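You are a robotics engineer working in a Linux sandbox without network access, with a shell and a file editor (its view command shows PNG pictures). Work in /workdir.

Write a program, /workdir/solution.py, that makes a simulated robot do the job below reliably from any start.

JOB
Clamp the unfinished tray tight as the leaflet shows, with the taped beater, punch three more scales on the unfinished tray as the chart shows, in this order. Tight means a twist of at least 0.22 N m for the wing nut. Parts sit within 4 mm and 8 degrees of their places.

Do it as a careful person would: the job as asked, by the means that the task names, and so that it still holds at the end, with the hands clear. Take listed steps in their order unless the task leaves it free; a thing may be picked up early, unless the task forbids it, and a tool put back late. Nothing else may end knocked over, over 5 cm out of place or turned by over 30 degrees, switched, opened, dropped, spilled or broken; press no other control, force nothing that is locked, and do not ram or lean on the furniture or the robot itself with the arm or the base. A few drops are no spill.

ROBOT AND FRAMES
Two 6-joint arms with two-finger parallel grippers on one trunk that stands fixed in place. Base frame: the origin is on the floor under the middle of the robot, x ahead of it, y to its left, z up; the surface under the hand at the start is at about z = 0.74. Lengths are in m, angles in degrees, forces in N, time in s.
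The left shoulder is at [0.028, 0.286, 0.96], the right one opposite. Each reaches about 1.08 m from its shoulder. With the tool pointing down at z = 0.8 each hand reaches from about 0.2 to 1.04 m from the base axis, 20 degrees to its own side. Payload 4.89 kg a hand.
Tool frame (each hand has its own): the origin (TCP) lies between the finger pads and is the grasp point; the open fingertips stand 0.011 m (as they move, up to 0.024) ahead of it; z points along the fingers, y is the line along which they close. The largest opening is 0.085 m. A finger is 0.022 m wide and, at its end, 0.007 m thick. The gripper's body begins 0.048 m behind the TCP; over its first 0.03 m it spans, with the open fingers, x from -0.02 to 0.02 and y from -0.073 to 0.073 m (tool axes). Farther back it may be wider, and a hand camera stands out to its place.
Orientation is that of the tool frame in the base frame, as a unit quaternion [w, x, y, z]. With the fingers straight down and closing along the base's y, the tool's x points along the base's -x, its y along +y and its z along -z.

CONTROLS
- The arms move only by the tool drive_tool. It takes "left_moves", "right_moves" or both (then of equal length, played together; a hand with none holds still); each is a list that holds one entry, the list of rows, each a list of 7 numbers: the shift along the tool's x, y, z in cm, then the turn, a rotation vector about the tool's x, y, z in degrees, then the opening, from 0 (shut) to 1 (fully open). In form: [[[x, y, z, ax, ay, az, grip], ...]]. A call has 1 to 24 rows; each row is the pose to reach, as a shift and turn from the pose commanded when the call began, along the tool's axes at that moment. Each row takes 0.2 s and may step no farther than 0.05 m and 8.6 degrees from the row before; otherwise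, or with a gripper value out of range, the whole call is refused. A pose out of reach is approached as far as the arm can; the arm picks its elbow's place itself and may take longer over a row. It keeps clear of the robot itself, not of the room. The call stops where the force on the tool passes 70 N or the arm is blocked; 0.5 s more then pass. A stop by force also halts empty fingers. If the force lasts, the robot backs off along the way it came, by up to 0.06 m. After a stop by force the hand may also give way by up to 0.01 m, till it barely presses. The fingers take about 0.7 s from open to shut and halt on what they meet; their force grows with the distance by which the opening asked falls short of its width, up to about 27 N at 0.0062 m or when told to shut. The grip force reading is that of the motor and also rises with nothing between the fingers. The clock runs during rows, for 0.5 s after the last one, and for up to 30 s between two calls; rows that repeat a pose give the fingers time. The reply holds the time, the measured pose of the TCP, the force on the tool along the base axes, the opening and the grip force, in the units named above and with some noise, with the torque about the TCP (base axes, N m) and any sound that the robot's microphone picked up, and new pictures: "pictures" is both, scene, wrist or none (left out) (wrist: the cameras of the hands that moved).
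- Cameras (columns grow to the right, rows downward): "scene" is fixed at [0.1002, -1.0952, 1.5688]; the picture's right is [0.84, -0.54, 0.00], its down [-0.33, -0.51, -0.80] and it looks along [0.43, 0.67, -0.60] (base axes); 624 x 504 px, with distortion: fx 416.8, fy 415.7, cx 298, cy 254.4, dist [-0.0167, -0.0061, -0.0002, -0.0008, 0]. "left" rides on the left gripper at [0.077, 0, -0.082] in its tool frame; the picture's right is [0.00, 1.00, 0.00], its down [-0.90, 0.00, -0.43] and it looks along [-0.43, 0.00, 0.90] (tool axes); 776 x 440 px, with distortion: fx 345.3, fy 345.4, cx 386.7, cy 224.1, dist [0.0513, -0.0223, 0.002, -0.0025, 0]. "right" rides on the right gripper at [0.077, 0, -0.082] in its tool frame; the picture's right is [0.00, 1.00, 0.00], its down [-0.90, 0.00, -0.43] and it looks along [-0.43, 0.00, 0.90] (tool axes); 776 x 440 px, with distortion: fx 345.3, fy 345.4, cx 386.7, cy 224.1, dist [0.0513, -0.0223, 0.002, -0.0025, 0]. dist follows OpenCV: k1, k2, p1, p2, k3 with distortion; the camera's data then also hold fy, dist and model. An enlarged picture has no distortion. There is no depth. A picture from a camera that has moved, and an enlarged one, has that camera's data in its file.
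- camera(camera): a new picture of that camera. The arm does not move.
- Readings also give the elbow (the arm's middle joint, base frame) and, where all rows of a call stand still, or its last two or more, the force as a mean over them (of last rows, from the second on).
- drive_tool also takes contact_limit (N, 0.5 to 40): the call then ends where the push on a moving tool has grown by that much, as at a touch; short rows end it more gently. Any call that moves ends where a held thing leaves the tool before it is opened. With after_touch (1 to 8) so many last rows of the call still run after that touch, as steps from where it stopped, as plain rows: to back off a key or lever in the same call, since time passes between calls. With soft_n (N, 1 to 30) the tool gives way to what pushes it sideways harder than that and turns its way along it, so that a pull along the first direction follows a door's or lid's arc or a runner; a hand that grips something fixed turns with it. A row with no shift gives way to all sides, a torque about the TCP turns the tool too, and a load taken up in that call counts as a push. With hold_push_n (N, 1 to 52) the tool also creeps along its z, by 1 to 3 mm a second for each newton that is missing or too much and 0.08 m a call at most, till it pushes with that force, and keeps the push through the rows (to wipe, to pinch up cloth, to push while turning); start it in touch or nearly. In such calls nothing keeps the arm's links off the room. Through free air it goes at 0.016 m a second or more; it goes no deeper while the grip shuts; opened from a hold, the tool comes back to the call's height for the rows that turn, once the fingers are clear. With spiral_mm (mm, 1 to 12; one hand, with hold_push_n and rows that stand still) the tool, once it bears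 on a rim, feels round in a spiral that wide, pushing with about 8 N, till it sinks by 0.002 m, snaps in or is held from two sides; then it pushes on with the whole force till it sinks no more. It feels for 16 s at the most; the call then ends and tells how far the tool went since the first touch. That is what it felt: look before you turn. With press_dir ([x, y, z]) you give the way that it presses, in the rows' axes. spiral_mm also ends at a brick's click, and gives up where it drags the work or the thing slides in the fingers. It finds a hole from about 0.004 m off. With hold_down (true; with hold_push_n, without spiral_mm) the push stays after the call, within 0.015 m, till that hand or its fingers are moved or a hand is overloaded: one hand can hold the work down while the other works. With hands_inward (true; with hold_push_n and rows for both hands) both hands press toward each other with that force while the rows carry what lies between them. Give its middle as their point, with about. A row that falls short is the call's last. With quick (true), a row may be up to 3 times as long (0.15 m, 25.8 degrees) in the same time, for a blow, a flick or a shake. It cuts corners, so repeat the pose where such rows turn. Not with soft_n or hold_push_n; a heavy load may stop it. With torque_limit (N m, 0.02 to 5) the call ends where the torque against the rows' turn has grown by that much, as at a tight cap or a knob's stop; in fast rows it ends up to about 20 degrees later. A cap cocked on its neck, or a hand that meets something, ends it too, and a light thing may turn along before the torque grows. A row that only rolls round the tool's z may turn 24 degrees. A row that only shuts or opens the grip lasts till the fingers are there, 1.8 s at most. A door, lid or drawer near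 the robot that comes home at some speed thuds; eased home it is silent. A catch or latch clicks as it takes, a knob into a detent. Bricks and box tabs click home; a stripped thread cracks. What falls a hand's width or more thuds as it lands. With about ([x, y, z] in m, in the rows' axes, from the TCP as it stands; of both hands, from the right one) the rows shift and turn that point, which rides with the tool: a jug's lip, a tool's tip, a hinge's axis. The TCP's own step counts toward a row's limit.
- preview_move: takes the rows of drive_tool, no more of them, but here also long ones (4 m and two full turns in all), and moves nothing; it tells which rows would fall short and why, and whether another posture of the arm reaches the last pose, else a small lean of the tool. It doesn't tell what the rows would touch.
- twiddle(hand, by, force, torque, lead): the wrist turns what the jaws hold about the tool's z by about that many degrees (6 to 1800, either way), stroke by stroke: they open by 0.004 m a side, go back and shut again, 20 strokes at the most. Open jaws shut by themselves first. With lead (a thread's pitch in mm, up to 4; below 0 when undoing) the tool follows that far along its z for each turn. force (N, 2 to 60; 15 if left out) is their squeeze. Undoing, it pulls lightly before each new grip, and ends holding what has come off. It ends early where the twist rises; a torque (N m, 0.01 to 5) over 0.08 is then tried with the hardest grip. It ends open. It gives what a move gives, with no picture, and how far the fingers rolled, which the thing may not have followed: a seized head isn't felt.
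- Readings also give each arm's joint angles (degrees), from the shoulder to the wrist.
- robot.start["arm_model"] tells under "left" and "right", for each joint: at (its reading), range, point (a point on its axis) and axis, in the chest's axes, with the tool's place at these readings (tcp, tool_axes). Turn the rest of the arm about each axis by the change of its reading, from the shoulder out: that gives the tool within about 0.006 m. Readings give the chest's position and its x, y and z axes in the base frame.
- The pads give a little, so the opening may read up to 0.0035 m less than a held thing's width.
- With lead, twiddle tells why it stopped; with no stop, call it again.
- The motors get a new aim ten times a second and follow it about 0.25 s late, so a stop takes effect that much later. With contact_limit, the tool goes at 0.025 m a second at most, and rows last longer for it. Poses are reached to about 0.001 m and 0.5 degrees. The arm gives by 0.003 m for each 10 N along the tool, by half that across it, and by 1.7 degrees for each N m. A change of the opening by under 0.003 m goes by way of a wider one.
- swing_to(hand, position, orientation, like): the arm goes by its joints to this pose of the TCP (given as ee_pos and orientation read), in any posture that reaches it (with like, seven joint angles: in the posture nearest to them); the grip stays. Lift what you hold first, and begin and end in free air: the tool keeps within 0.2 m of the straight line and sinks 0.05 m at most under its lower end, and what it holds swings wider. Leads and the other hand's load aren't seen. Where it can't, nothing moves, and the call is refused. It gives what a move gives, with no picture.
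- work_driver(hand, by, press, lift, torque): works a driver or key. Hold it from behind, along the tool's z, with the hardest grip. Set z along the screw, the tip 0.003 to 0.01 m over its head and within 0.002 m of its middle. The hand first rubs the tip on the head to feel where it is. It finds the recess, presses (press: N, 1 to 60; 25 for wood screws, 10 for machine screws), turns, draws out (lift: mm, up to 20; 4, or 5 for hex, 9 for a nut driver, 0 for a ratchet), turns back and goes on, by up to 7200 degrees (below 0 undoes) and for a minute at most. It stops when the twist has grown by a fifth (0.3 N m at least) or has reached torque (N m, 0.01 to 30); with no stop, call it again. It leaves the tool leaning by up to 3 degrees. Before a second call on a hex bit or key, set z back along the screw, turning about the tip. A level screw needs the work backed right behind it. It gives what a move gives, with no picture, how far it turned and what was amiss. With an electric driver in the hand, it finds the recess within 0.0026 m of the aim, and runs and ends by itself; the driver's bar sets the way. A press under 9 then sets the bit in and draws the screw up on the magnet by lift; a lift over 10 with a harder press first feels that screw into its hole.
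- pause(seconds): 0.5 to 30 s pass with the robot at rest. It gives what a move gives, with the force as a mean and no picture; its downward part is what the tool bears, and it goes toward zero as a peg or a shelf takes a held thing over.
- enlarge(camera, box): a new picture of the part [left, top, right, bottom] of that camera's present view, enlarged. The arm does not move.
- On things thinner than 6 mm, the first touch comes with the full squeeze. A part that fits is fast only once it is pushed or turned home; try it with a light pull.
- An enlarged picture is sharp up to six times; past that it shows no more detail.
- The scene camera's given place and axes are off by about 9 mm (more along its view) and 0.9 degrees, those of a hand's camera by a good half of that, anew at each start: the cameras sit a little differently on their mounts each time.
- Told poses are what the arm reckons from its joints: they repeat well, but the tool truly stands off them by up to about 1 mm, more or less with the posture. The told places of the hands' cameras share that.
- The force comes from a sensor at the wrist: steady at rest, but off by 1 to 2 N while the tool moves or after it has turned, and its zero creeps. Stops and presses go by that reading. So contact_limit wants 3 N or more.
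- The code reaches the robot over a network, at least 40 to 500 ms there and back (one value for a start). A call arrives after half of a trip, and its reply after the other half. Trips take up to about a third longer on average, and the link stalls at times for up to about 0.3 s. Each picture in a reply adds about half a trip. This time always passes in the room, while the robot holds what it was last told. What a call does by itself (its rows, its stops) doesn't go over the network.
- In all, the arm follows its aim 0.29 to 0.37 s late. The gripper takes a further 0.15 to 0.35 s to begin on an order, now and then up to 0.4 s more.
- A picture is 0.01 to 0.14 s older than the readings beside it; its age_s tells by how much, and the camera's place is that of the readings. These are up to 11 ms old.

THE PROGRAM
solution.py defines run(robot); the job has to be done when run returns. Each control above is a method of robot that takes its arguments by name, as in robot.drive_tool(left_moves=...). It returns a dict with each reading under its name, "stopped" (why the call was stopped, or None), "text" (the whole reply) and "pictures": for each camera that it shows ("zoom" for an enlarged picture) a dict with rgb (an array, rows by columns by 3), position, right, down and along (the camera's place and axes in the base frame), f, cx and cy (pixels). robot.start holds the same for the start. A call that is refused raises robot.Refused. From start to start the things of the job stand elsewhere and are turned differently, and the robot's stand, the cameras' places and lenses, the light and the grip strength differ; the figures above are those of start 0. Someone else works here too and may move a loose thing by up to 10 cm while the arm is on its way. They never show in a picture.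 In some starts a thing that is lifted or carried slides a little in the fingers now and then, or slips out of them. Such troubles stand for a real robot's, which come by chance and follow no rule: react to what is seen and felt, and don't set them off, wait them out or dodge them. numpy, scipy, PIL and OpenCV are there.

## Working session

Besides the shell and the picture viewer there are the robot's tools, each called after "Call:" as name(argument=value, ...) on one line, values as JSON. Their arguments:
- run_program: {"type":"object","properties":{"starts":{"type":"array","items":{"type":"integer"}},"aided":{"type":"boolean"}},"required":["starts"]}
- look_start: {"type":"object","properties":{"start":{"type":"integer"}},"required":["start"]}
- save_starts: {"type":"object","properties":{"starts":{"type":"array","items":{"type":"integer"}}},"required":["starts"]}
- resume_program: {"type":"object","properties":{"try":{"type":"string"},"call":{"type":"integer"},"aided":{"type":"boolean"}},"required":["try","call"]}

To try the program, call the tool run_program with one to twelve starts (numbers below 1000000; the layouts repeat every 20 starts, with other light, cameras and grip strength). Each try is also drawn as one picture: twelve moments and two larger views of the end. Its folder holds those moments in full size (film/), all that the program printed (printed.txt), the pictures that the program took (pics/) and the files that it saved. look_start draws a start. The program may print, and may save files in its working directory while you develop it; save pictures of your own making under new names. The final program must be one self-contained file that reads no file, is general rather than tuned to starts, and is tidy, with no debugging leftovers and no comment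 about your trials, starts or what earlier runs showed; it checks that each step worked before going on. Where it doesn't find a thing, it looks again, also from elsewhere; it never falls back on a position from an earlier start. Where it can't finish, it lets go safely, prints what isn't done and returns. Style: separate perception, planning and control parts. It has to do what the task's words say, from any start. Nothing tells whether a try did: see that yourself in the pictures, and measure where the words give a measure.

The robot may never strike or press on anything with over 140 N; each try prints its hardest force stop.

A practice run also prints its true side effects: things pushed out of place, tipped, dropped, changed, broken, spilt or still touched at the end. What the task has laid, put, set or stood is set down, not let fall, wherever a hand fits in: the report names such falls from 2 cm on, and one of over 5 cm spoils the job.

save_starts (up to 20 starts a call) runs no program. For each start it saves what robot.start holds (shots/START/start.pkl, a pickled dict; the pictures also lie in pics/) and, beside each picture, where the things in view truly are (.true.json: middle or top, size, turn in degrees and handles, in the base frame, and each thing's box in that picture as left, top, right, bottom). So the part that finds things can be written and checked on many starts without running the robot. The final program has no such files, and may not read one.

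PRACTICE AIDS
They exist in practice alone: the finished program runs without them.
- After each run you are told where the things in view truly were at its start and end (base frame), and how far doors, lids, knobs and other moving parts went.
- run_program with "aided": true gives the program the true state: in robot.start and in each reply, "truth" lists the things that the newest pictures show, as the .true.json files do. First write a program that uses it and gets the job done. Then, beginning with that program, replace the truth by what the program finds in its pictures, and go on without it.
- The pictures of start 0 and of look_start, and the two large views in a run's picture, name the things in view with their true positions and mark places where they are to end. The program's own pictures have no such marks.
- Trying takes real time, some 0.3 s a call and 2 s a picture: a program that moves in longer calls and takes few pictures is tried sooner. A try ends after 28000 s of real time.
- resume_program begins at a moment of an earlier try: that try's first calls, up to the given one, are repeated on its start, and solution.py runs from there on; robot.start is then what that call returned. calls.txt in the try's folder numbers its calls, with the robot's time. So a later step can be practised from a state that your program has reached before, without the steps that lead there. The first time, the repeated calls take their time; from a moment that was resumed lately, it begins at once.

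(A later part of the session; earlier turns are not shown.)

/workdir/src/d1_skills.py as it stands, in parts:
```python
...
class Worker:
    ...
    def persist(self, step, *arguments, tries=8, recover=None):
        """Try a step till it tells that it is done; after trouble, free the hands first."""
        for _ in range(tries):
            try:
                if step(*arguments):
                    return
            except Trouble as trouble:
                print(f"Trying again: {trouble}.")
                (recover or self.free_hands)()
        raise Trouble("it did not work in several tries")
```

```bash
cd /workdir; cat src/d3_punch.py src/d9_job.py dev/log.py dev/lib.py dev/x2.py dev/ed.py
```

```text
# ---- Punching the scales ---------------------------------------------------------------

ROWS = (1, 2, 3)
PUNCH_GRASP = Grasp(hand_pose(0.060 * Z, 0, 55) @ shift(0, 0, -0.012), 0.0122, 0.034)
FREE_SIDE = -45
STRIKING_SPOT, BUTT_SPOT = 0.08, -0.12
SWING = np.array([0.294, 0.147, 0, 0.147]) - 0.082
BLOWS = 3


def beater_over(slot, spot):
    """The level beater, across the left hand and a little away from it, with this spot on the punch."""
    return slot @ turn(Z, 90) @ shift(-spot, -0.006, PUNCH_LENGTH)


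def lookout(slot):
    """Where the right hand's camera sees the punch past the beater."""
    return slot @ turn(Z, -30) @ hand_pose((0.115, -0.018, 0.153), 90)


class Punching:
    """The chart's steps. The left hand stands the punch on the tray, the right one swings the beater."""

    def __init__(self, worker):
        self.worker, self.bench, self.left, self.right = worker, worker.bench, worker.left, worker.right
        self.tray, self.punch, self.beater = map(self.bench.one, ("tray", "punch", "beater"))
        self.waiting = self.bench.board @ hand_pose((0.03, -0.45, 0.10), -20)
        self.first_holds = {}

    def take_beater(self):
        hand, beater = self.right, self.beater
        if beater.lost:
            self.worker.search(hand, beater)
        if not beater.handled:
            beater.home = beater.pose
        plan = plan_transfer(self.bench, hand.arm, beater, [self.waiting @ DOWN])
        if plan is None:
            self.worker.lay_aside(beater, [self.bench])
            raise Trouble("the beater lay badly")
        self.worker.take(hand, beater, plan[0])
        self.first_holds[hand] = hand.hold
        self.worker.travel(hand, self.waiting)

    def lay_beater_back(self):
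        hand = self.right
        grasp = Grasp(inverse(hand.hold), hand.width, hand.width + 0.012)
        for spot in spots_near(self.bench, self.beater, self.beater.home):
            if lane_room(self.bench, hand.arm, grasp, spot, self.beater) > 0:
                return self.worker.put(hand, spot, grasp.opening)
        raise Trouble("there is no room to lay the beater back")

    def twist_punch(self, yaw):
        """Turn the punch in its block, pinched at its head, till its round side faces this way."""
        hand, change = self.left, wrap(yaw - yaw_of(self.punch.pose))
        if abs(change) > 8:
            flat = 45 * round((-30 - change / 2 - yaw_of(self.punch.pose)) / 45)
            self.worker.seize(hand, self.punch, Grasp(hand_pose(0.098 * Z, flat), 0.011, 0.03))
            hand.move(hand.pose @ turn(Z, -change))
            self.worker.release(hand, 0.03)

    def take_punch(self):
        hand = self.left
        self.twist_punch(FREE_SIDE)
        self.worker.take(hand, self.punch, PUNCH_GRASP)
        self.first_holds[hand] = hand.hold
        hand.move(raised(hand.pose, 0.05), step=0.012)

    def stand_punch_back(self):
        self.worker.put(self.left, self.punch.home @ turn(Z, FREE_SIDE), PUNCH_GRASP.opening)

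    def house_punch(self):
        """One try at having the punch stand in its block, wherever it has got to."""
        home = self.punch.home
        if self.punch.lost:
            self.worker.inspect(self.right, self.punch, home @ turn(Z, FREE_SIDE))
        return self.worker.bring(self.punch, any_yaw(home, 45), 0.005, 30, (self.left, self.right))

    def take_tools(self):
        if not self.left.load:
            self.worker.persist(self.house_punch)
            self.take_beater()
            self.take_punch()

    def put_tools_down(self):
        """Put both tools back; failing that, set them down where there is room."""
        if self.left.load and self.right.load:
            with contextlib.suppress(Trouble):
                self.worker.travel(self.right, self.waiting)
        for hand, put_back in ((self.left, self.stand_punch_back), (self.right, self.lay_beater_back)):
            with contextlib.suppress(Trouble):
                if hand.load:
                    put_back()
            self.worker.free_hands((hand,))

    def punch_stands(self, slot, distance):
        """Look past the beater whether the punch stands upright and this near to a slot."""
        hand = self.right
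        if not is_near(hand.pose, lookout(slot), 0.005, 2):
            hand.move(lookout(slot))
        view = hand.view(place_of(slot) + 0.045 * Z, 0.05)
        view.hide(self.beater.pose, [self.beater.skin], 0.002)
        view.hide(self.left.pose, finger_solids(self.left.width), 0.001)
        tie_to_tray(view, self.tray.pose)
        score, pose = locate_punch(self.punch.pose, view, slot)
        hold = inverse(self.left.pose) @ pose
        if score < 0.0 or not is_near(inverse(hold), inverse(self.first_holds[self.left]), 0.010, 12):
            raise Trouble("the punch has slid in the fingers")
        self.punch.pose, self.left.hold = pose, hold
        return is_near(pose, slot, distance, 3)

    def stand_punch(self, slot):
        """Stand the punch upright on a slot, lightly pressed on, and see that it is truly there."""
        hand = self.left
        for height in (0.014, 0.004, 0.004, 0.004, 0.004):
            standing = slot @ inverse(hand.hold)
            hand.move(raised(hand.pose, 0.004), raised(standing, height), step=0.012)
            hand.settle()
            if not hand.follow([raised(standing, z) for z in np.arange(height, -0.008, -0.0011)], contact_limit=3.0):
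                raise Trouble("the punch does not meet the tray")
            hand.follow([raised(hand.pose, -0.001)])
            if self.punch_stands(slot, 0.0007):
                return
        raise Trouble("the punch does not come to stand on its place")

    def press_beater(self, slot, spot):
        """Level the beater between the fingers by easing this spot of it onto the punch."""
        hand = self.right
        press = beater_over(slot, spot) @ inverse(self.first_holds[hand])
        above = raised(press, 0.12)
        hand.move(raised(hand.pose, above[2, 3] - hand.pose[2, 3]), above, press, press, raised(press, 0.04))

    def strike(self, slot):
        """One blow. It knocks the beater's head up between the fingers, so its butt is pressed back after."""
        hand = self.right
        self.worker.look_at_load(hand)
        if not is_near(inverse(hand.hold), inverse(self.first_holds[hand]), 0.022, 14):
            raise Trouble("the beater has slid in the fingers")
        contact = beater_over(slot, STRIKING_SPOT) @ inverse(hand.hold)
        swing = [raised(contact, height) @ turn(Y, -150 * height) for height in SWING]
        hand.move(raised(hand.pose, 0.03), swing[0])
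        hand.settle()
        self.left.check_load()
        if hand.follow(swing[1:], quick=True):
            raise Trouble("the blow was stopped")
        self.left.check_load()
        self.press_beater(slot, BUTT_SPOT)
        hand.move(lookout(slot))

    def is_cut(self, slot, neighbour):
        """Lift the punch and look whether the cut is as wide as that of the finished scale beside it."""
        hand = self.left
        hand.move(raised(slot, 0.03) @ inverse(hand.hold), step=0.015)
        view = hand.view((place_of(slot) + place_of(neighbour)) / 2, 0.014)
        tie_to_tray(view, self.tray.pose)
        return cut_width(view, slot) > 0.72 * max(cut_width(view, neighbour), 0.00075)

    def cut_scale(self, slot, neighbour):
        self.take_tools()
        self.worker.travel(self.left, raised(slot, 0.03) @ inverse(self.left.hold))
        self.worker.travel(self.right, lookout(slot))
        for _ in range(3):
            if self.is_cut(slot, neighbour):
                return True
            for blow in range(BLOWS):
                if blow == 0 or not self.punch_stands(slot, 0.0012):
                    self.stand_punch(slot)
                self.strike(slot)
        if not self.is_cut(slot, neighbour):
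            raise Trouble("the cut stays faint")
        return True

    def punch_scale(self, row):
        """Add a scale at the clockwise end of a row."""
        last = FIELD_SPANS[row][0]
        slots = [self.tray.pose @ slot_pose(row, index) for index in (last - 1, last)]
        self.worker.persist(self.cut_scale, *slots, recover=self.put_tools_down)

    def tools_are_home(self):
        if not self.house_punch():
            return False
        self.twist_punch(yaw_of(self.punch.home))
        return self.worker.bring(self.beater, spots_near(self.bench, self.beater, self.beater.home), 0.012, 10)

    def put_tools_back(self):
        self.put_tools_down()
        self.worker.persist(self.tools_are_home)


# ---- The job ---------------------------------------------------------------------------

STEPS = ("lay the pad", "lay the tray", "lay the straps", "start the wing nuts", "tighten the wing nuts",
         "punch the first scale", "punch the second scale", "punch the third scale", "put the tools back")


def look_over(worker):
    worker.survey()
    for thing in worker.bench.things:
        if thing.lost:
            worker.search(worker.right, thing)
    worker.measure_studs()
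    return True


def actions(worker):
    """What is done for each of the steps."""
    clamping, punching = Clamping(worker), Punching(worker)
    return [clamping.lay_pad, clamping.lay_tray, clamping.lay_straps, clamping.start_nuts, clamping.tighten_nuts,
            *(functools.partial(punching.punch_scale, row) for row in ROWS), punching.put_tools_back]


def run(robot):
    worker, undone = Worker(robot), list(STEPS)
    try:
        worker.persist(look_over, worker, tries=3)
        for action in actions(worker):
            action()
            undone.pop(0)
    except Trouble as trouble:
        print(f"Giving up: {trouble}.")
    finally:
        worker.stand_back()
        print(f"Not done: {', '.join(undone)}." if undone else "The tray is clamped and three scales are punched.")

# ================= DEV ONLY =================
import pickle, time, traceback
np.set_printoptions(precision=4,suppress=True,linewidth=200)
D=dict(n=0,views={},truth=[],log=[],W=None)
def log(*a,show=False):
    t=D['W'].right.readings['time_s'] if D['W'] else 0
    s=f'{t:6.1f} '+' '.join(str(x) for x in a); D['log'].append(s)
    if show: print(s)
def ps(T): return f'({T[0,3]*1000:.1f},{T[1,3]*1000:.1f},{T[2,3]*1000:.1f} y{yaw_of(T):.1f} t{tilt_of(T):.1f})'
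def terr(th):
    c=[t for t in D['truth'] if th.kind in t['name']]
    if not c: return 'no truth'
    t=min(c,key=lambda t:np.linalg.norm(t['centre']-th.middle()))
    return f"err{((th.middle()-t['centre'])*1000).round(1)} yaw{wrap(yaw_of(th.pose)-t['yaw'],180 if th.kind in('nut','strap') else 360):.1f} tilt {tilt_of(th.pose):.1f}/{t['tilt']}"
class Spy:
    def __init__(s,r): s.r=r; s.start=r.start; s.Refused=r.Refused
    def __getattr__(s,n):
        def f(**k):
            D['n']+=1; o=getattr(s.r,n)(**k)
            if n in('camera','enlarge'): D['truth']=o.get('truth') or []; D['pic']=list(o['pictures'].values())[0]
            ex=[l for l in o['text'].split('\n') if l.startswith('heard')]
            if o.get('stopped') or ex: log('   call',D['n'],[x for x in k if 'moves' not in x],(o['stopped'] or '')[:110],ex or '')
            return o
        return f
def patch(cls,name,after=None,before=None):
    f=getattr(cls,name)
    def g(*a,**k):
        if before: before(*a,**k)
        r=None
        try: r=f(*a,**k); return r
        except Trouble as e: r='!'+str(e); raise
        finally:
            if after: after(r,*a,**k)
    setattr(cls,name,g)
def keep(v,h,*a,**k):
    p=dict(D['pic']); p['rgb']=cv2.imencode('.png',np.asarray(p['rgb'],np.uint8))[1]
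    D['views'][D['n']]=dict(pic=p,args=(h.reading('ee_pos'),h.width,h.mount,h.wood),side=h.side,truth=D['truth'],things=[(t.kind,t.pose) for t in D['W'].bench.things] if D['W'].bench else [])
patch(Worker,'__init__',lambda r,w,*a:D.update(W=w))
patch(Hand,'view',keep)
patch(Worker,'survey',lambda r,w:log('survey',r,*[f'{t.kind}{"LOST" if t.lost else ps(t.pose)}' for t in w.bench.things],'fronts',(np.percentile(w.bench.fronts,[0,100])-w.bench.board[0,3]).round(3)))
patch(Worker,'measure_studs',lambda r,w:log('studs',r,*map(ps,w.bench.studs),ps(w.bench.board)))
patch(Worker,'confirm',lambda r,w,h,t:log(' confirm',D['n'],t.kind,f'{D.get("score",0):.2f}',ps(t.pose),terr(t),r or ''))
patch(Worker,'look_at_load',lambda r,w,h:log(' load',D['n'],h.load.kind,'slid',(1000*(h.hold-D['hold'])[:3,3]).round(1),f'{apart(h.hold,D["hold"])[1]:.1f}',terr(h.load)),lambda w,h:D.update(hold=h.hold))
patch(Worker,'seize',lambda r,w,h,t,g:log('take',D['n'],t.kind,ps(h.pose),'w',h.width,'cost',g.cost,r or ''))
patch(Worker,'put',lambda r,w,h,g,*a:log('put',D['n'],ps(g),r or ''))
patch(Worker,'search',lambda r,w,h,t:log('search',D['n'],t.kind,ps(t.pose),terr(t),r or ''))
patch(Hand,'touch',lambda r,h,g,*a,**k:log('  touch',r,'left',(1000*(h.pose-g)[:3,3]).round(1),'F',h.reading('ft_force')))
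patch(Clamping,'reach_nut',lambda r,c,n,*a:log(' nut',D['n'],r,terr(n)))
patch(Clamping,'run_down',lambda r,c,n,s,d:log('run_down',D['n'],r,f'{(n.pose[2,3]-s[2,3])*1000:.1f}'))
patch(Clamping,'tighten',lambda r,c,n,s:log('tighten',D['n'],r))
patch(Hand,'drive',lambda r,h,*a,**k:k.get('torque_limit') and log('  roll',f'{yaw_of(h.pose):.1f}','w',h.width,'F',h.reading('ft_force'),'T',h.reading('ft_torque')))
_refit=recheck
def recheck(*a,**k):
    r=_refit(*a,**k); D['score']=r[0]; return r
_run=run
def run(robot):
    t0=time.process_time()
    try: (globals().get('experiment') or _run)(Spy(robot))
    except Abort: log('ABORT',show=True)
    except Exception as e: log('EXC',traceback.format_exc()); print('EXC',traceback.extract_tb(e.__traceback__)[-1].name,repr(e)[:150])
    log('end calls',D['n'],f'cpu {time.process_time()-t0:.0f}',show=True)
    open('log.txt','w').write('\n'.join(D['log'])+'\n'); pickle.dump(D['views'],open('views.pkl','wb')); pickle.dump(D['states'],open('states.pkl','wb'))
patch(Worker,'inspect',lambda r,w,h,t,g:log(' inspect',D['n'],t.kind,f'{D.get("score",0):.2f}','LOST' if t.lost else ps(t.pose),terr(t),r or ''))
_examine=examine
def examine(*a,**k):
    r=_examine(*a,**k); D['score']=r[0]; return r
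import builtins,collections
D['said']=collections.Counter(); D['states']={}
class Abort(BaseException): pass
def print(*a):
    s=' '.join(map(str,a))
    if s.startswith('Trying'):
        log(s); D['said'][s]+=1; s=f"{D['W'].right.readings['time_s']:.0f} {s[14:]}"
    builtins.print(s)
    if max(D['said'].values(),default=0)>=D.get('repeat',3) and 'slipped' not in D['said'].most_common(1)[0][0]: D['said'].clear(); raise Abort(s)
def checkpoint(name):
    w=D['W']; b=dict(w.bench.__dict__); b['things']=[dict(kind=t.kind,home=t.home,pose=t.pose,held=t.held,lost=t.lost) for t in w.bench.things]; b.pop('grid'); b['inland']=b['inland']>0
    D['states'][name]=dict(n=D['n'],bench=b,hands={h.side:dict(opening=h.opening,mount=h.mount,wood=h.wood,hold=h.hold,held_width=h.held_width,load=h.load and h.load.kind) for h in(w.left,w.right)})
    log('== checkpoint',name,D['n'])
for _n in('lay_tray','start_nuts','tighten_nuts'): patch(Clamping,_n,lambda r,c,_n=_n:checkpoint(_n))
_lp=locate_punch
def locate_punch(pose,view,slot):
    r=_lp(pose,view,slot); t=Thing('punch',r[1]); L=D['W'].left
    D['views'][D['n']]['extra']=dict(holder=L.pose,width=L.width,slot=slot)
    log(' punch',D['n'],f'{r[0]:.2f}','off',(1000*(inverse(slot)@r[1])[:3,3]).round(1),'moved',(1000*(r[1]-pose)[:3,3]@slot[:3,:3]).round(1),'tie',(1000*(view.pose-view.tool@CAMERA@D['W'].right.mount)[:2,3]).round(1),terr(t),'F',L.reading('ft_force'))
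    return r
_cw=cut_width
def cut_width(v,s):
    r=_cw(v,s); log(' cut',D['n'],f'{r*1000:.2f}'); return r
patch(Punching,'strike',lambda r,p,s:log('strike',D['n'],r or ''))
patch(Punching,'take_tools',lambda r,p:checkpoint('tools%d'%D['n']))
import glob,pickle,time,sys,os
import numpy as np
np.set_printoptions(precision=4,suppress=True,linewidth=170)
for _f in sorted(glob.glob('/workdir/src/*.py')): exec(compile(open(_f).read(),_f,'exec'))
S37=[20,21,22,23,26,29,30,31,32,33,35,38]
def raw37(s): return pickle.load(open(f'/workdir/runs/037_start{s}/o.pkl','rb'))
def load37(s):
    d=raw37(s); m=pickle.load(open(f'/workdir/runs/037_start{s}/mount.pkl','rb'))
    return {n:View(p,p['tool'][:3,3],p['width'],m['left' if n in('l0','l1') else 'right']) for n,p in d.items() if n!='truth'},d
def u8(a,lo=0,hi=255):
    a=np.clip((np.asarray(a,float)-lo)/(hi-lo)*255,0,255).astype(np.uint8); return np.ascontiguousarray(np.dstack([a]*3) if a.ndim==2 else a)
def mont(ims,cols,name='a',W=1600,labels=None):
    w=W//cols; h=int(max(i.shape[0]/i.shape[1] for i in ims)*w); out=[]
    for k,i in enumerate(ims):
        i=cv2.resize(u8(i),(w,int(w*i.shape[0]/i.shape[1])),interpolation=cv2.INTER_AREA if i.shape[1]>w else cv2.INTER_LINEAR); o=np.zeros((h,w,3),np.uint8); o[:len(i)]=i[:h]
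        if labels: cv2.putText(o,str(labels[k]),(3,14),0,.45,(0,255,0),1)
        out.append(o)
    while len(out)%cols: out.append(out[0]*0)
    cv2.imwrite(f'/workdir/view/{name}.png',np.vstack([np.hstack(out[i:i+cols]) for i in range(0,len(out),cols)])[...,::-1])
def dots(im,px,c=(0,255,0),r=1):
    for p in np.reshape(px,(-1,2)):
        if abs(p).max()<5000: cv2.circle(im,(int(p[0]*16),int(p[1]*16)),int(r*16),c,-1,cv2.LINE_AA,4)
    return im
def load37(s):
    d=raw37(s); m=pickle.load(open(f'/workdir/runs/037_start{s}/mount.pkl','rb'))
    V={n:View(p,p['tool'][:3,3],p['width'],m['left' if n in('l0','l1') else 'right']) for n,p in d.items() if n!='truth'}
    w=wood_tint([V[f'r{i}'] for i in range(8)]); wl=wood_tint([V['l0'],V['l1']])
    for n,v in V.items(): v.wood=wl if n in('l0','l1') else w
    return V,d
def tpose(t): return shift(t['centre'][:2],t['foot_top_z'][0])@turn(Z,t['yaw'])
def draw(v,shape,pose,im=None,c=(0,255,0),r=1,crop=None):
    im=u8(v.rgb*(.6+.4*v.clear[...,None])) if im is None else im; P=[]
    for cue,p,n in shape.outline(pose,v): P.append(v.project(moved(pose,p))); dots(im,P[-1],c,r)
    if crop and P:
        P=np.vstack(P); m=(P.min(0)+P.max(0))/2; h=int(np.ptp(P,axis=0).max()*crop); im=cv2.getRectSubPix(im,(h,h),tuple(map(float,m)))
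    return im
import json
def true_bench(s):
    th={}
    for c in ['scene','left','right']:
        for t in json.load(open(f'/workdir/shots/{s}/pics/000_{c}.true.json'))['things']: th[(t['name'],str(t.get('centre')))]=t
    T=[t for t in th.values() if t['name'].split()[-1] in BULKS]
    P=[t for t in T if 'punch' in t['name']]
    if not P: return None,None
    P=P[0]['centre']; B=shift(P[0]-.184,P[1]-.16,TABLE); g=Grid(*BENCH,.005); x,y=g.xy[...,0],g.xy[...,1]
    b=Bench(B,g,(x>B[0,3]-.2)&(x<B[0,3]+.58)&(y<B[1,3]+.34)); b.block=shift(P[:2],TABLE); b.things=[Thing(t['name'].split()[-1],tpose(t)) for t in T]
    b.note_tall_things((x>B[0,3]+.58)|((x>B[0,3]+.36)&(abs(y-B[1,3])<.22)))
    return b,pickle.load(open(f'/workdir/shots/{s}/start.pkl','rb'))
def runviews(run,s):
    d=pickle.load(open(f'/workdir/runs/{run:03d}_start{s}/views.pkl','rb')); out={}
    for n,e in d.items():
        p=dict(e['pic']); p['rgb']=cv2.imdecode(p['rgb'],1); v=View(p,*e['args']); v.truth=e['truth']; v.things=e['things']; v.side=e['side']; v.extra=e.get('extra'); out[n]=v
    return out
def vtruth(v,kind,near=None):
    c=[t for t in v.truth if kind in t['name']]; near=place_of(v.tool) if near is None else near
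    return min(c,key=lambda t:np.linalg.norm(t['centre']-near))
def quick_setup(w):
    c=Clamping(w); c.lay_pad(); w.persist(w.bring,w.bench.one('tray'),[c.tray_seat],.011,5)
def spins(w,p,ks):
    L=w.left
    for k in ks:
        p.twist_punch(FREE_SIDE+45*k); p.punch.pose=p.punch.pose@turn(Z,-45*k); p.take_punch()
        for h in(0,.06):
            if h: L.move(raised(L.pose,h))
            L.view(place_of(p.punch.pose)+.014*Z,.022); D['views'][D['n']]['extra']=dict(spin=k); log('spin',D['n'],k)
        p.stand_punch_back(); p.punch.pose=p.punch.pose@turn(Z,45*k)
def experiment(robot):
    key=int(round(robot.start['left_ee_pos'][2]*1e4))+int(round(robot.start['right_ee_pos'][2]*1e4))
    w=Worker(robot); w.persist(look_over,w,tries=3); A=actions(w)
    if key%2:
        print('clamp')
        for a in A[:5]: a()
    else:
        print('punch'); quick_setup(w)
        for a in A[5:7]+A[8:]: a()
        spins(w,A[8].__self__,[(key//2)%8,(key//2+3)%8])
    w.stand_back()
def sub(f,a,b,n=1):
    import glob
    p=glob.glob(f'/workdir/src/{f}*')[0]; s=open(p).read()
    assert s.count(a)>=1,('missing',f,a[:60]); assert n!=1 or s.count(a)==1,('many',f,a[:60])
    open(p,'w').write(s.replace(a,b))
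def between(f,a,b,new):
    import glob
    p=glob.glob(f'/workdir/src/{f}*')[0]; s=open(p).read(); i=s.index(a); j=s.index(b,i+1) if b else len(s)
    open(p,'w').write(s[:i]+new+s[j:])
```

```bash
cd /workdir; cat dev/nuts.py; grep -n "checkpoint start_nuts" -A200 runs/043_start0/log.txt | cut -c1-170 | head -150
```

```text
import pickle,sys,numpy as np
for s in sys.argv[2:]:
    d=pickle.load(open(f'../runs/{sys.argv[1]}_start{s}/views.pkl','rb')); L=open(f'../runs/{sys.argv[1]}_start{s}/log.txt').readlines()
    print(s,[' '.join(l.split()[1:]) for l in L if 'run_down' in l])
    for l in L:
        if '  nut ' in l:
            n=max(k for k in d if k<=int(l.split()[2])); print(l.split()[0],n,*[f"{t['name'].split()[-1]} {np.round(np.array(t['centre'][1:])*1000).astype(int)} {t['yaw']:.0f} |" for t in d[n]['truth'] if t['name'].split()[-1] in('tray','nut','pad')])
62: 335.9 == checkpoint start_nuts 149
63- 345.1   touch False left [ 0.2 -0.1 -0.1] F [0.1 0.  0. ]
64- 345.1  nut 153 115.15146899029611 err[0.1 0.6 0.8] yaw0.0 tilt 0.0/0
65- 348.9   roll 124.9 w 0.0452 F [-5.8 -3.1 -4.4] T [ 0.65 -0.51  0.05]
66- 355.9   roll 125.0 w 0.0452 F [-8.8 -2.5 -6.2] T [ 0.91 -0.71  0.05]
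67- 363.2   roll 125.0 w 0.0452 F [-12.1   4.6  -6. ] T [ 0.96 -0.66  0.06]
68- 371.0   roll 125.4 w 0.0452 F [-12.    6.5  -6.1] T [ 0.98 -0.69  0.05]
69- 378.9   roll 125.1 w 0.0452 F [-13.9   3.7  -5.9] T [ 0.94 -0.65  0.05]
70- 386.9   roll 125.5 w 0.0452 F [-15.5   4.5  -6.2] T [ 0.97 -0.63  0.04]
71- 395.2   roll 125.3 w 0.0452 F [-14.   3.  -6.] T [ 1.08 -0.65  0.03]
72- 403.1   roll 125.5 w 0.0452 F [-16.    4.4  -5.6] T [ 1.02 -0.74  0.05]
73- 410.8   roll 125.6 w 0.0452 F [-14.7   4.3  -6.2] T [ 1.01 -0.63  0.04]
74- 418.5   roll 125.3 w 0.0452 F [-13.4   3.8  -6.5] T [ 0.99 -0.62  0.04]
75- 426.3   roll 125.5 w 0.0452 F [-15.9   5.   -5.7] T [ 0.92 -0.74  0.04]
76- 435.1   roll 125.4 w 0.0452 F [-15.9   4.2  -6. ] T [ 1.02 -0.67  0.05]
77- 438.3 run_down 179 True -22.5
78- 446.4   touch False left [ 0.2  0.1 -0.1] F [ 0.4  0.  -0.1]
79- 446.4  nut 183 59.76482276752935 err[ 0.3 -0.4  0.8] yaw0.5 tilt 0.0/0
80- 449.5   roll 90.1 w 0.0452 F [-3.5 -5.2 -2.1] T [ 0.3  -0.25  0.03]
81- 456.4   roll 90.5 w 0.0452 F [ -5.6 -12.2  -6.8] T [ 0.97 -0.86  0.07]
82- 463.8   roll 90.5 w 0.0452 F [ -5.4 -11.6  -6.2] T [ 0.93 -0.88  0.05]
83- 471.2   roll 90.4 w 0.0452 F [ -7.6 -14.7  -6.5] T [ 0.86 -0.89  0.06]
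84- 478.6   roll 90.2 w 0.0452 F [ -8.2 -20.8  -5.7] T [ 0.81 -0.83  0.06]
85- 486.4   roll 90.4 w 0.0452 F [ -7.5 -20.5  -6.2] T [ 0.72 -0.83  0.08]
86- 494.7   roll 90.3 w 0.0452 F [ -5.7 -21.9  -6. ] T [ 0.77 -0.64  0.05]
87- 502.7   roll 90.4 w 0.0452 F [ -9.4 -22.3  -6.1] T [ 0.85 -0.78  0.06]
88- 511.0   roll 90.5 w 0.0452 F [ -6.7 -20.5  -6.4] T [ 0.77 -0.64  0.06]
89- 518.7   roll 90.3 w 0.0452 F [-10.1 -21.7  -6.5] T [ 0.83 -0.85  0.05]
90- 526.9   roll 90.5 w 0.0452 F [ -9.2 -22.9  -6.7] T [ 0.87 -0.76  0.05]
91- 535.6   roll 90.3 w 0.0452 F [ -6.8 -20.6  -6.6] T [ 0.85 -0.67  0.07]
92- 540.8    call 209 ['torque_limit'] stopped in row 8 (right hand): the torque grew by the amount asked; the commanded pose is now the measured one 
93- 543.5   roll 124.5 w 0.0456 F [-5.6 -3.5 -5.5] T [ 0.83 -0.7  -0.19]
94- 546.1 run_down 211 True -22.8
95- 553.9   touch False left [0.4 0.1 0.3] F [ 0.2 -0.4 -0.1]
96- 553.9  nut 215 1.6483721174634525 err[ 0.1 -0.5  0.5] yaw-0.5 tilt 0.0/0
97- 556.7   roll 124.9 w 0.0452 F [-0.1  0.   0.1] T [-0.01  0.01  0.03]
98- 561.5    call 219 ['torque_limit'] stopped in row 6 (right hand): the torque grew by the amount asked; the commanded pose is now the measured one 
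99- 563.2   roll -147.6 w 0.0456 F [-1.7 -1.6 -2.3] T [ 0.4  -0.32 -0.28]
100- 566.0 run_down 221 True -22.8
101- 574.4   touch False left [-0.3  0.1 -0.2] F [ 0.2 -0.1 -0.1]
102- 574.4  nut 225 107.38708019310354 err[-0.2  0.4  0.2] yaw0.2 tilt 0.0/0
103- 575.7    call 227 ['torque_limit'] stopped in row 24 (right hand): the torque grew by the amount asked; the commanded pose is now the measured on 
104- 583.3   roll -110.4 w 0.03 F [-0.5 -0.9 -0.5] T [ 0.13 -0.05  0.22]
105- 583.3    call 228 ['torque_limit'] stopped in row 3 (right hand): the torque grew by the amount asked; the commanded pose is now the measured one 
106- 584.5   roll -110.8 w 0.0292 F [ 0.4 -0.1 -0.2] T [0.02 0.06 0.16]
107- 584.5    call 229 ['torque_limit'] stopped in row 4 (right hand): the torque grew by the amount asked; the commanded pose is now the measured one 
108- 585.8   roll -111.8 w 0.0296 F [-0.1 -0.1 -0.2] T [0.02 0.01 0.16]
109- 585.8    call 230 ['torque_limit'] stopped in row 3 (right hand): the torque grew by the amount asked; the commanded pose is now the measured one 
110- 587.1   roll -112.7 w 0.03 F [-0.4  0.1  0. ] T [ 0.02 -0.02  0.23]
111- 587.1    call 231 ['torque_limit'] stopped in row 3 (right hand): the torque grew by the amount asked; the commanded pose is now the measured one 
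112- 588.2   roll -113.0 w 0.0296 F [-0.2  0.3  0.2] T [-0.06 -0.02  0.18]
113- 588.2    call 232 ['torque_limit'] stopped in row 3 (right hand): the torque grew by the amount asked; the commanded pose is now the measured one 
114- 589.4   roll -113.5 w 0.0296 F [ 0.   0.  -0.2] T [-0.01  0.01  0.18]
115- 589.4    call 233 ['torque_limit'] stopped in row 3 (right hand): the torque grew by the amount asked; the commanded pose is now the measured one 
116- 590.6   roll -114.1 w 0.03 F [-0.2 -0.3  0. ] T [ 0.04 -0.02  0.19]
117- 590.6    call 234 ['torque_limit'] stopped in row 3 (right hand): the torque grew by the amount asked; the commanded pose is now the measured one 
118- 591.8   roll -114.5 w 0.0296 F [-0.3  0.3  0.1] T [-0.05 -0.03  0.17]
119- 591.8    call 235 ['torque_limit'] stopped in row 3 (right hand): the torque grew by the amount asked; the commanded pose is now the measured one 
120- 593.0   roll -115.0 w 0.0296 F [-0.1  0.2  0.2] T [-0.02  0.    0.17]
121- 593.0    call 236 ['torque_limit'] stopped in row 3 (right hand): the torque grew by the amount asked; the commanded pose is now the measured one 
122- 594.2   roll -115.6 w 0.03 F [-0.1 -0.4 -0.4] T [0.05 0.01 0.21]
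123- 594.2    call 237 ['torque_limit'] stopped in row 3 (right hand): the torque grew by the amount asked; the commanded pose is now the measured one 
124- 595.4   roll -116.1 w 0.03 F [-0.2  0.6 -0.1] T [-0.09 -0.01  0.21]
125- 595.4    call 238 ['torque_limit'] stopped in row 3 (right hand): the torque grew by the amount asked; the commanded pose is now the measured one 
126- 596.6   roll -116.5 w 0.03 F [-0.1 -0.2  0.2] T [0.02 0.01 0.2 ]
127- 596.6    call 239 ['torque_limit'] stopped in row 3 (right hand): the torque grew by the amount asked; the commanded pose is now the measured one 
128- 597.8   roll -116.9 w 0.03 F [0.1 0.3 0.2] T [-0.02  0.01  0.2 ]
129- 597.8    call 240 ['torque_limit'] stopped in row 3 (right hand): the torque grew by the amount asked; the commanded pose is now the measured one 
130- 599.0   roll -117.3 w 0.03 F [-0.3 -0.2 -0.4] T [ 0.01 -0.03  0.21]
131- 599.0    call 241 ['torque_limit'] stopped in row 4 (right hand): the torque grew by the amount asked; the commanded pose is now the measured one 
132- 600.2   roll -117.7 w 0.03 F [-0.1 -0.3  0. ] T [ 0.05 -0.01  0.19]
133- 600.2    call 242 ['torque_limit'] stopped in row 3 (right hand): the torque grew by the amount asked; the commanded pose is now the measured one 
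134- 601.4   roll -118.2 w 0.03 F [ 0.3  0.5 -0.2] T [-0.07  0.05  0.2 ]
135- 601.4    call 243 ['torque_limit'] stopped in row 3 (right hand): the torque grew by the amount asked; the commanded pose is now the measured one 
136- 602.6   roll -118.5 w 0.03 F [-0.1  0.   0.4] T [0.02 0.   0.21]
137- 602.6    call 244 ['torque_limit'] stopped in row 3 (right hand): the torque grew by the amount asked; the commanded pose is now the measured one 
138- 603.7   roll -118.8 w 0.03 F [-0.1 -0.3  0. ] T [ 0.07 -0.01  0.21]
139- 603.7    call 245 ['torque_limit'] stopped in row 3 (right hand): the torque grew by the amount asked; the commanded pose is now the measured one 
140- 604.9   roll -119.2 w 0.0304 F [-0.2  0.7 -0.6] T [-0.06 -0.02  0.22]
141- 604.9    call 246 ['torque_limit'] stopped in row 3 (right hand): the torque grew by the amount asked; the commanded pose is now the measured one 
142- 606.0   roll -119.3 w 0.03 F [ 0.   0.4 -0.1] T [0.   0.02 0.21]
143- 606.0    call 247 ['torque_limit'] stopped in row 3 (right hand): the torque grew by the amount asked; the commanded pose is now the measured one 
144- 607.1   roll -119.7 w 0.0304 F [-0.3  0.2 -0.1] T [ 0.08 -0.03  0.21]
145- 607.1    call 248 ['torque_limit'] stopped in row 3 (right hand): the torque grew by the amount asked; the commanded pose is now the measured one 
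146- 608.3   roll -120.1 w 0.0304 F [-0.2  1.2  0.2] T [-0.07 -0.02  0.21]
147- 608.3    call 249 ['torque_limit'] stopped in row 3 (right hand): the torque grew by the amount asked; the commanded pose is now the measured one 
148- 609.5   roll -120.5 w 0.0304 F [ 0.1  0.  -0.4] T [0.08 0.02 0.23]
149- 609.5    call 250 ['torque_limit'] stopped in row 3 (right hand): the torque grew by the amount asked; the commanded pose is now the measured one 
150- 610.6   roll -120.7 w 0.0304 F [-0.1  0.3  0.4] T [ 0.   -0.02  0.22]
151- 610.6    call 251 ['torque_limit'] stopped in row 3 (right hand): the torque grew by the amount asked; the commanded pose is now the measured one 
152- 611.7   roll -120.9 w 0.0304 F [0.1 0.2 0.2] T [-0.01  0.02  0.22]
153- 611.7    call 252 ['torque_limit'] stopped in row 3 (right hand): the torque grew by the amount asked; the commanded pose is now the measured one 
154- 612.8   roll -121.3 w 0.0304 F [ 0.1 -0.1  0.1] T [0.03 0.02 0.25]
155- 612.8    call 253 ['torque_limit'] stopped in row 3 (right hand): the torque grew by the amount asked; the commanded pose is now the measured one 
156- 614.0   roll -121.6 w 0.0304 F [-0.2  0.1  0.2] T [-0.05 -0.06  0.23]
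157- 614.0    call 254 ['torque_limit'] stopped in row 3 (right hand): the torque grew by the amount asked; the commanded pose is now the measured one 
158- 615.1   roll -121.7 w 0.0304 F [0.1 0.2 0.1] T [-0.05 -0.02  0.23]
159- 615.1    call 255 ['torque_limit'] stopped in row 3 (right hand): the torque grew by the amount asked; the commanded pose is now the measured one 
160- 616.2   roll -122.1 w 0.0304 F [ 0.2  0.  -0.4] T [0.03 0.02 0.26]
161- 616.2    call 256 ['torque_limit'] stopped in row 3 (right hand): the torque grew by the amount asked; the commanded pose is now the measured one 
162- 617.4   roll -122.2 w 0.03 F [ 0.  -0.3  0.1] T [ 0.04 -0.01  0.22]
163- 617.4    call 257 ['torque_limit'] stopped in row 3 (right hand): the torque grew by the amount asked; the commanded pose is now the measured one 
164- 618.5   roll -122.4 w 0.03 F [ 0.2 -0.1  0.5] T [0.02 0.02 0.22]
165- 618.5    call 258 ['torque_limit'] stopped in row 3 (right hand): the torque grew by the amount asked; the commanded pose is now the measured one 
166- 619.6   roll -122.8 w 0.0304 F [-0.1  0.  -0.2] T [ 0.   -0.03  0.21]
167- 619.6    call 259 ['torque_limit'] stopped in row 3 (right hand): the torque grew by the amount asked; the commanded pose is now the measured one 
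168- 620.8   roll -123.0 w 0.0304 F [ 0.3  0.3 -0.1] T [-0.04  0.05  0.23]
169- 620.8    call 260 ['torque_limit'] stopped in row 3 (right hand): the torque grew by the amount asked; the commanded pose is now the measured one 
170- 621.9   roll -123.3 w 0.0304 F [ 0.1 -0.1 -0.2] T [0.02 0.01 0.22]
171- 621.9    call 261 ['torque_limit'] stopped in row 3 (right hand): the torque grew by the amount asked; the commanded pose is now the measured one 
172- 623.0   roll -123.5 w 0.0304 F [0.2 0.2 0.4] T [-0.04  0.01  0.23]
173- 623.0    call 262 ['torque_limit'] stopped in row 3 (right hand): the torque grew by the amount asked; the commanded pose is now the measured one 
174- 624.2   roll -123.7 w 0.0304 F [ 0.  -0.3 -0.1] T [ 0.04 -0.02  0.23]
175- 624.2    call 263 ['torque_limit'] stopped in row 3 (right hand): the torque grew by the amount asked; the commanded pose is now the measured one 
176- 625.3   roll -123.8 w 0.0304 F [ 0.1 -0.1  0. ] T [0.05 0.03 0.24]
177- 625.3    call 264 ['torque_limit'] stopped in row 3 (right hand): the torque grew by the amount asked; the commanded pose is now the measured one 
178- 626.4   roll -124.0 w 0.0304 F [ 0.1  0.3 -0.1] T [-0.08 -0.01  0.22]
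179- 626.4    call 265 ['torque_limit'] stopped in row 3 (right hand): the torque grew by the amount asked; the commanded pose is now the measured one 
180- 627.6   roll -124.3 w 0.0304 F [ 0.1  0.6 -0.2] T [-0.05  0.03  0.24]
181- 627.6    call 266 ['torque_limit'] stopped in row 3 (right hand): the torque grew by the amount asked; the commanded pose is now the measured one 
182- 628.7   roll -124.5 w 0.0304 F [ 0.1 -0.4 -0.1] T [0.06 0.02 0.23]
183- 628.7    call 267 ['torque_limit'] stopped in row 3 (right hand): the torque grew by the amount asked; the commanded pose is now the measured one 
184- 629.8   roll -124.6 w 0.0304 F [-0.1  0.2  0.5] T [-0.02 -0.02  0.24]
185- 629.8    call 268 ['torque_limit'] stopped in row 3 (right hand): the torque grew by the amount asked; the commanded pose is now the measured one 
186- 630.9   roll -125.0 w 0.0304 F [0.  0.7 0.1] T [-0.1  -0.01  0.25]
187- 630.9    call 269 ['torque_limit'] stopped in row 3 (right hand): the torque grew by the amount asked; the commanded pose is now the measured one 
188- 632.1   roll -125.1 w 0.0304 F [ 0.4 -0.9 -0.1] T [0.1  0.05 0.24]
189- 632.1    call 270 ['torque_limit'] stopped in row 3 (right hand): the torque grew by the amount asked; the commanded pose is now the measured one 
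190- 633.2   roll -125.3 w 0.0304 F [0.  0.6 0. ] T [-0.08 -0.04  0.24]
191- 633.2    call 271 ['torque_limit'] stopped in row 3 (right hand): the torque grew by the amount asked; the commanded pose is now the measured one 
192- 634.3   roll -125.5 w 0.0304 F [0.2 0.1 0.1] T [-0.01 -0.01  0.24]
193- 634.3    call 272 ['torque_limit'] stopped in row 3 (right hand): the torque grew by the amount asked; the commanded pose is now the measured one 
194- 635.4   roll -125.6 w 0.0304 F [0.  0.  0.2] T [ 0.01 -0.03  0.24]
195- 635.4    call 273 ['torque_limit'] stopped in row 3 (right hand): the torque grew by the amount asked; the commanded pose is now the measured one 
196- 636.5   roll -125.7 w 0.0304 F [ 0.4 -0.2  0. ] T [0.02 0.05 0.24]
197- 636.5    call 274 ['torque_limit'] stopped in row 3 (right hand): the torque grew by the amount asked; the commanded pose is now the measured one 
198- 637.6   roll -126.0 w 0.0304 F [ 0.1 -0.3  0. ] T [0.06 0.02 0.24]
199- 637.6    call 275 ['torque_limit'] stopped in row 3 (right hand): the torque grew by the amount asked; the commanded pose is now the measured one 
200- 638.7   roll -126.3 w 0.0304 F [-0.2  0.3  0.2] T [-0.06 -0.02  0.23]
201- 638.7    call 276 ['torque_limit'] stopped in row 3 (right hand): the torque grew by the amount asked; the commanded pose is now the measured one 
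202- 639.8   roll -126.4 w 0.0304 F [ 0.   0.1 -0.3] T [0.02 0.   0.23]
203- 639.8    call 277 ['torque_limit'] stopped in row 3 (right hand): the torque grew by the amount asked; the commanded pose is now the measured one 
204- 640.9   roll -126.5 w 0.0304 F [0.2 0.4 0.2] T [-0.04  0.01  0.22]
205- 640.9    call 278 ['torque_limit'] stopped in row 3 (right hand): the torque grew by the amount asked; the commanded pose is now the measured one 
206- 642.0   roll -126.8 w 0.0304 F [ 0.3  0.5 -0.7] T [-0.06  0.01  0.24]
207- 642.0    call 279 ['torque_limit'] stopped in row 3 (right hand): the torque grew by the amount asked; the commanded pose is now the measured one 
208- 643.1   roll -126.9 w 0.0304 F [-0.1 -0.2  0.4] T [ 0.02 -0.04  0.24]
209- 643.1    call 280 ['torque_limit'] stopped in row 3 (right hand): the torque grew by the amount asked; the commanded pose is now the measured one 
210- 644.2   roll -127.1 w 0.0304 F [0.1 0.1 0.1] T [-0.02  0.02  0.23]
211- 644.2    call 281 ['torque_limit'] stopped in row 3 (right hand): the torque grew by the amount asked; the commanded pose is now the measured one 
```

```bash
cd /workdir; ls runs/043_start8; for f in runs/0{38,39,40,41,42,43}_start*/log.txt; do awk -v f=$f '/ take /{t=$1; k=$4; p=$5} /slipped|has turned/{print f, k, $1-t, p, $0}' $f; done | sed 's/runs\///; s/\/log.txt//; s/Trying again://' | cut -c1-140; grep -c " take " runs/0{38,39,40,41,42,43}_start*/log.txt | awk -F: '{s+=$2} END{print s}'
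```

```text
calls.txt
film
film.png
log.txt
pics
printed.txt
solution.py
states.pkl
views.pkl
040_start23 nut 5.7 (396.8,-91.1,767.9  130.2 put 53 (790.0,-200.0,740.0 y90.0 t0.0) !the nut slipped out of the fingers
041_start28 pad 4.1 (695.1,-221.2,763.8  119.0 put 40 (455.8,-130.4,770.0 y-0.1 t0.0) !the pad slipped out of the fingers
041_start28 pad 4.1 (695.1,-221.2,763.8  119.0  the pad slipped out of the fingers.
042_start25 pad 4.4 (718.9,-247.7,763.7  121.1 put 40 (505.1,-179.9,770.0 y-0.0 t0.0) !the pad slipped out of the fingers
042_start25 pad 4.4 (718.9,-247.7,763.7  121.1  the pad slipped out of the fingers.
042_start28 punch -236.3 (636.4,36.7,814.6     raise Trouble(f"the {thing.kind} slipped out of the fingers")
042_start28 punch -236.3 (636.4,36.7,814.6 <run_path>.Trouble: the punch slipped out of the fingers
043_start10 beater 5.4 (531.9,46.6,769.6  187.6 put 72 (550.0,-710.0,740.0 y-45.0 t0.0) !the beater slipped out of the fingers
043_start10 beater 5.4 (531.9,46.6,769.6  187.6  the beater slipped out of the fingers.
043_start19 strap 1.9 (301.5,-281.8,768.1  284.0  the strap slipped out of the fingers.
043_start3 nut 5.5 (397.0,-91.7,767.7  142.8 put 53 (820.0,-230.0,740.0 y90.0 t0.0) !the nut slipped out of the fingers
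043_start3 nut 5.5 (397.0,-91.7,767.7  142.8  the nut slipped out of the fingers.
043_start8 punch 143.7 (632.4,36.7,814.4  443.3 strike 194 !the beater slipped out of the fingers
043_start8 punch 143.7 (632.4,36.7,814.4  443.3  the beater slipped out of the fingers.
043_start8 punch 5.7 (690.5,65.6,768.2  541.2 put 229 (710.9,-165.1,746.6 y148.5 t90.0) !the punch slipped out of the fingers
043_start8 punch 5.7 (690.5,65.6,768.2  541.2  the punch slipped out of the fingers.
175
```

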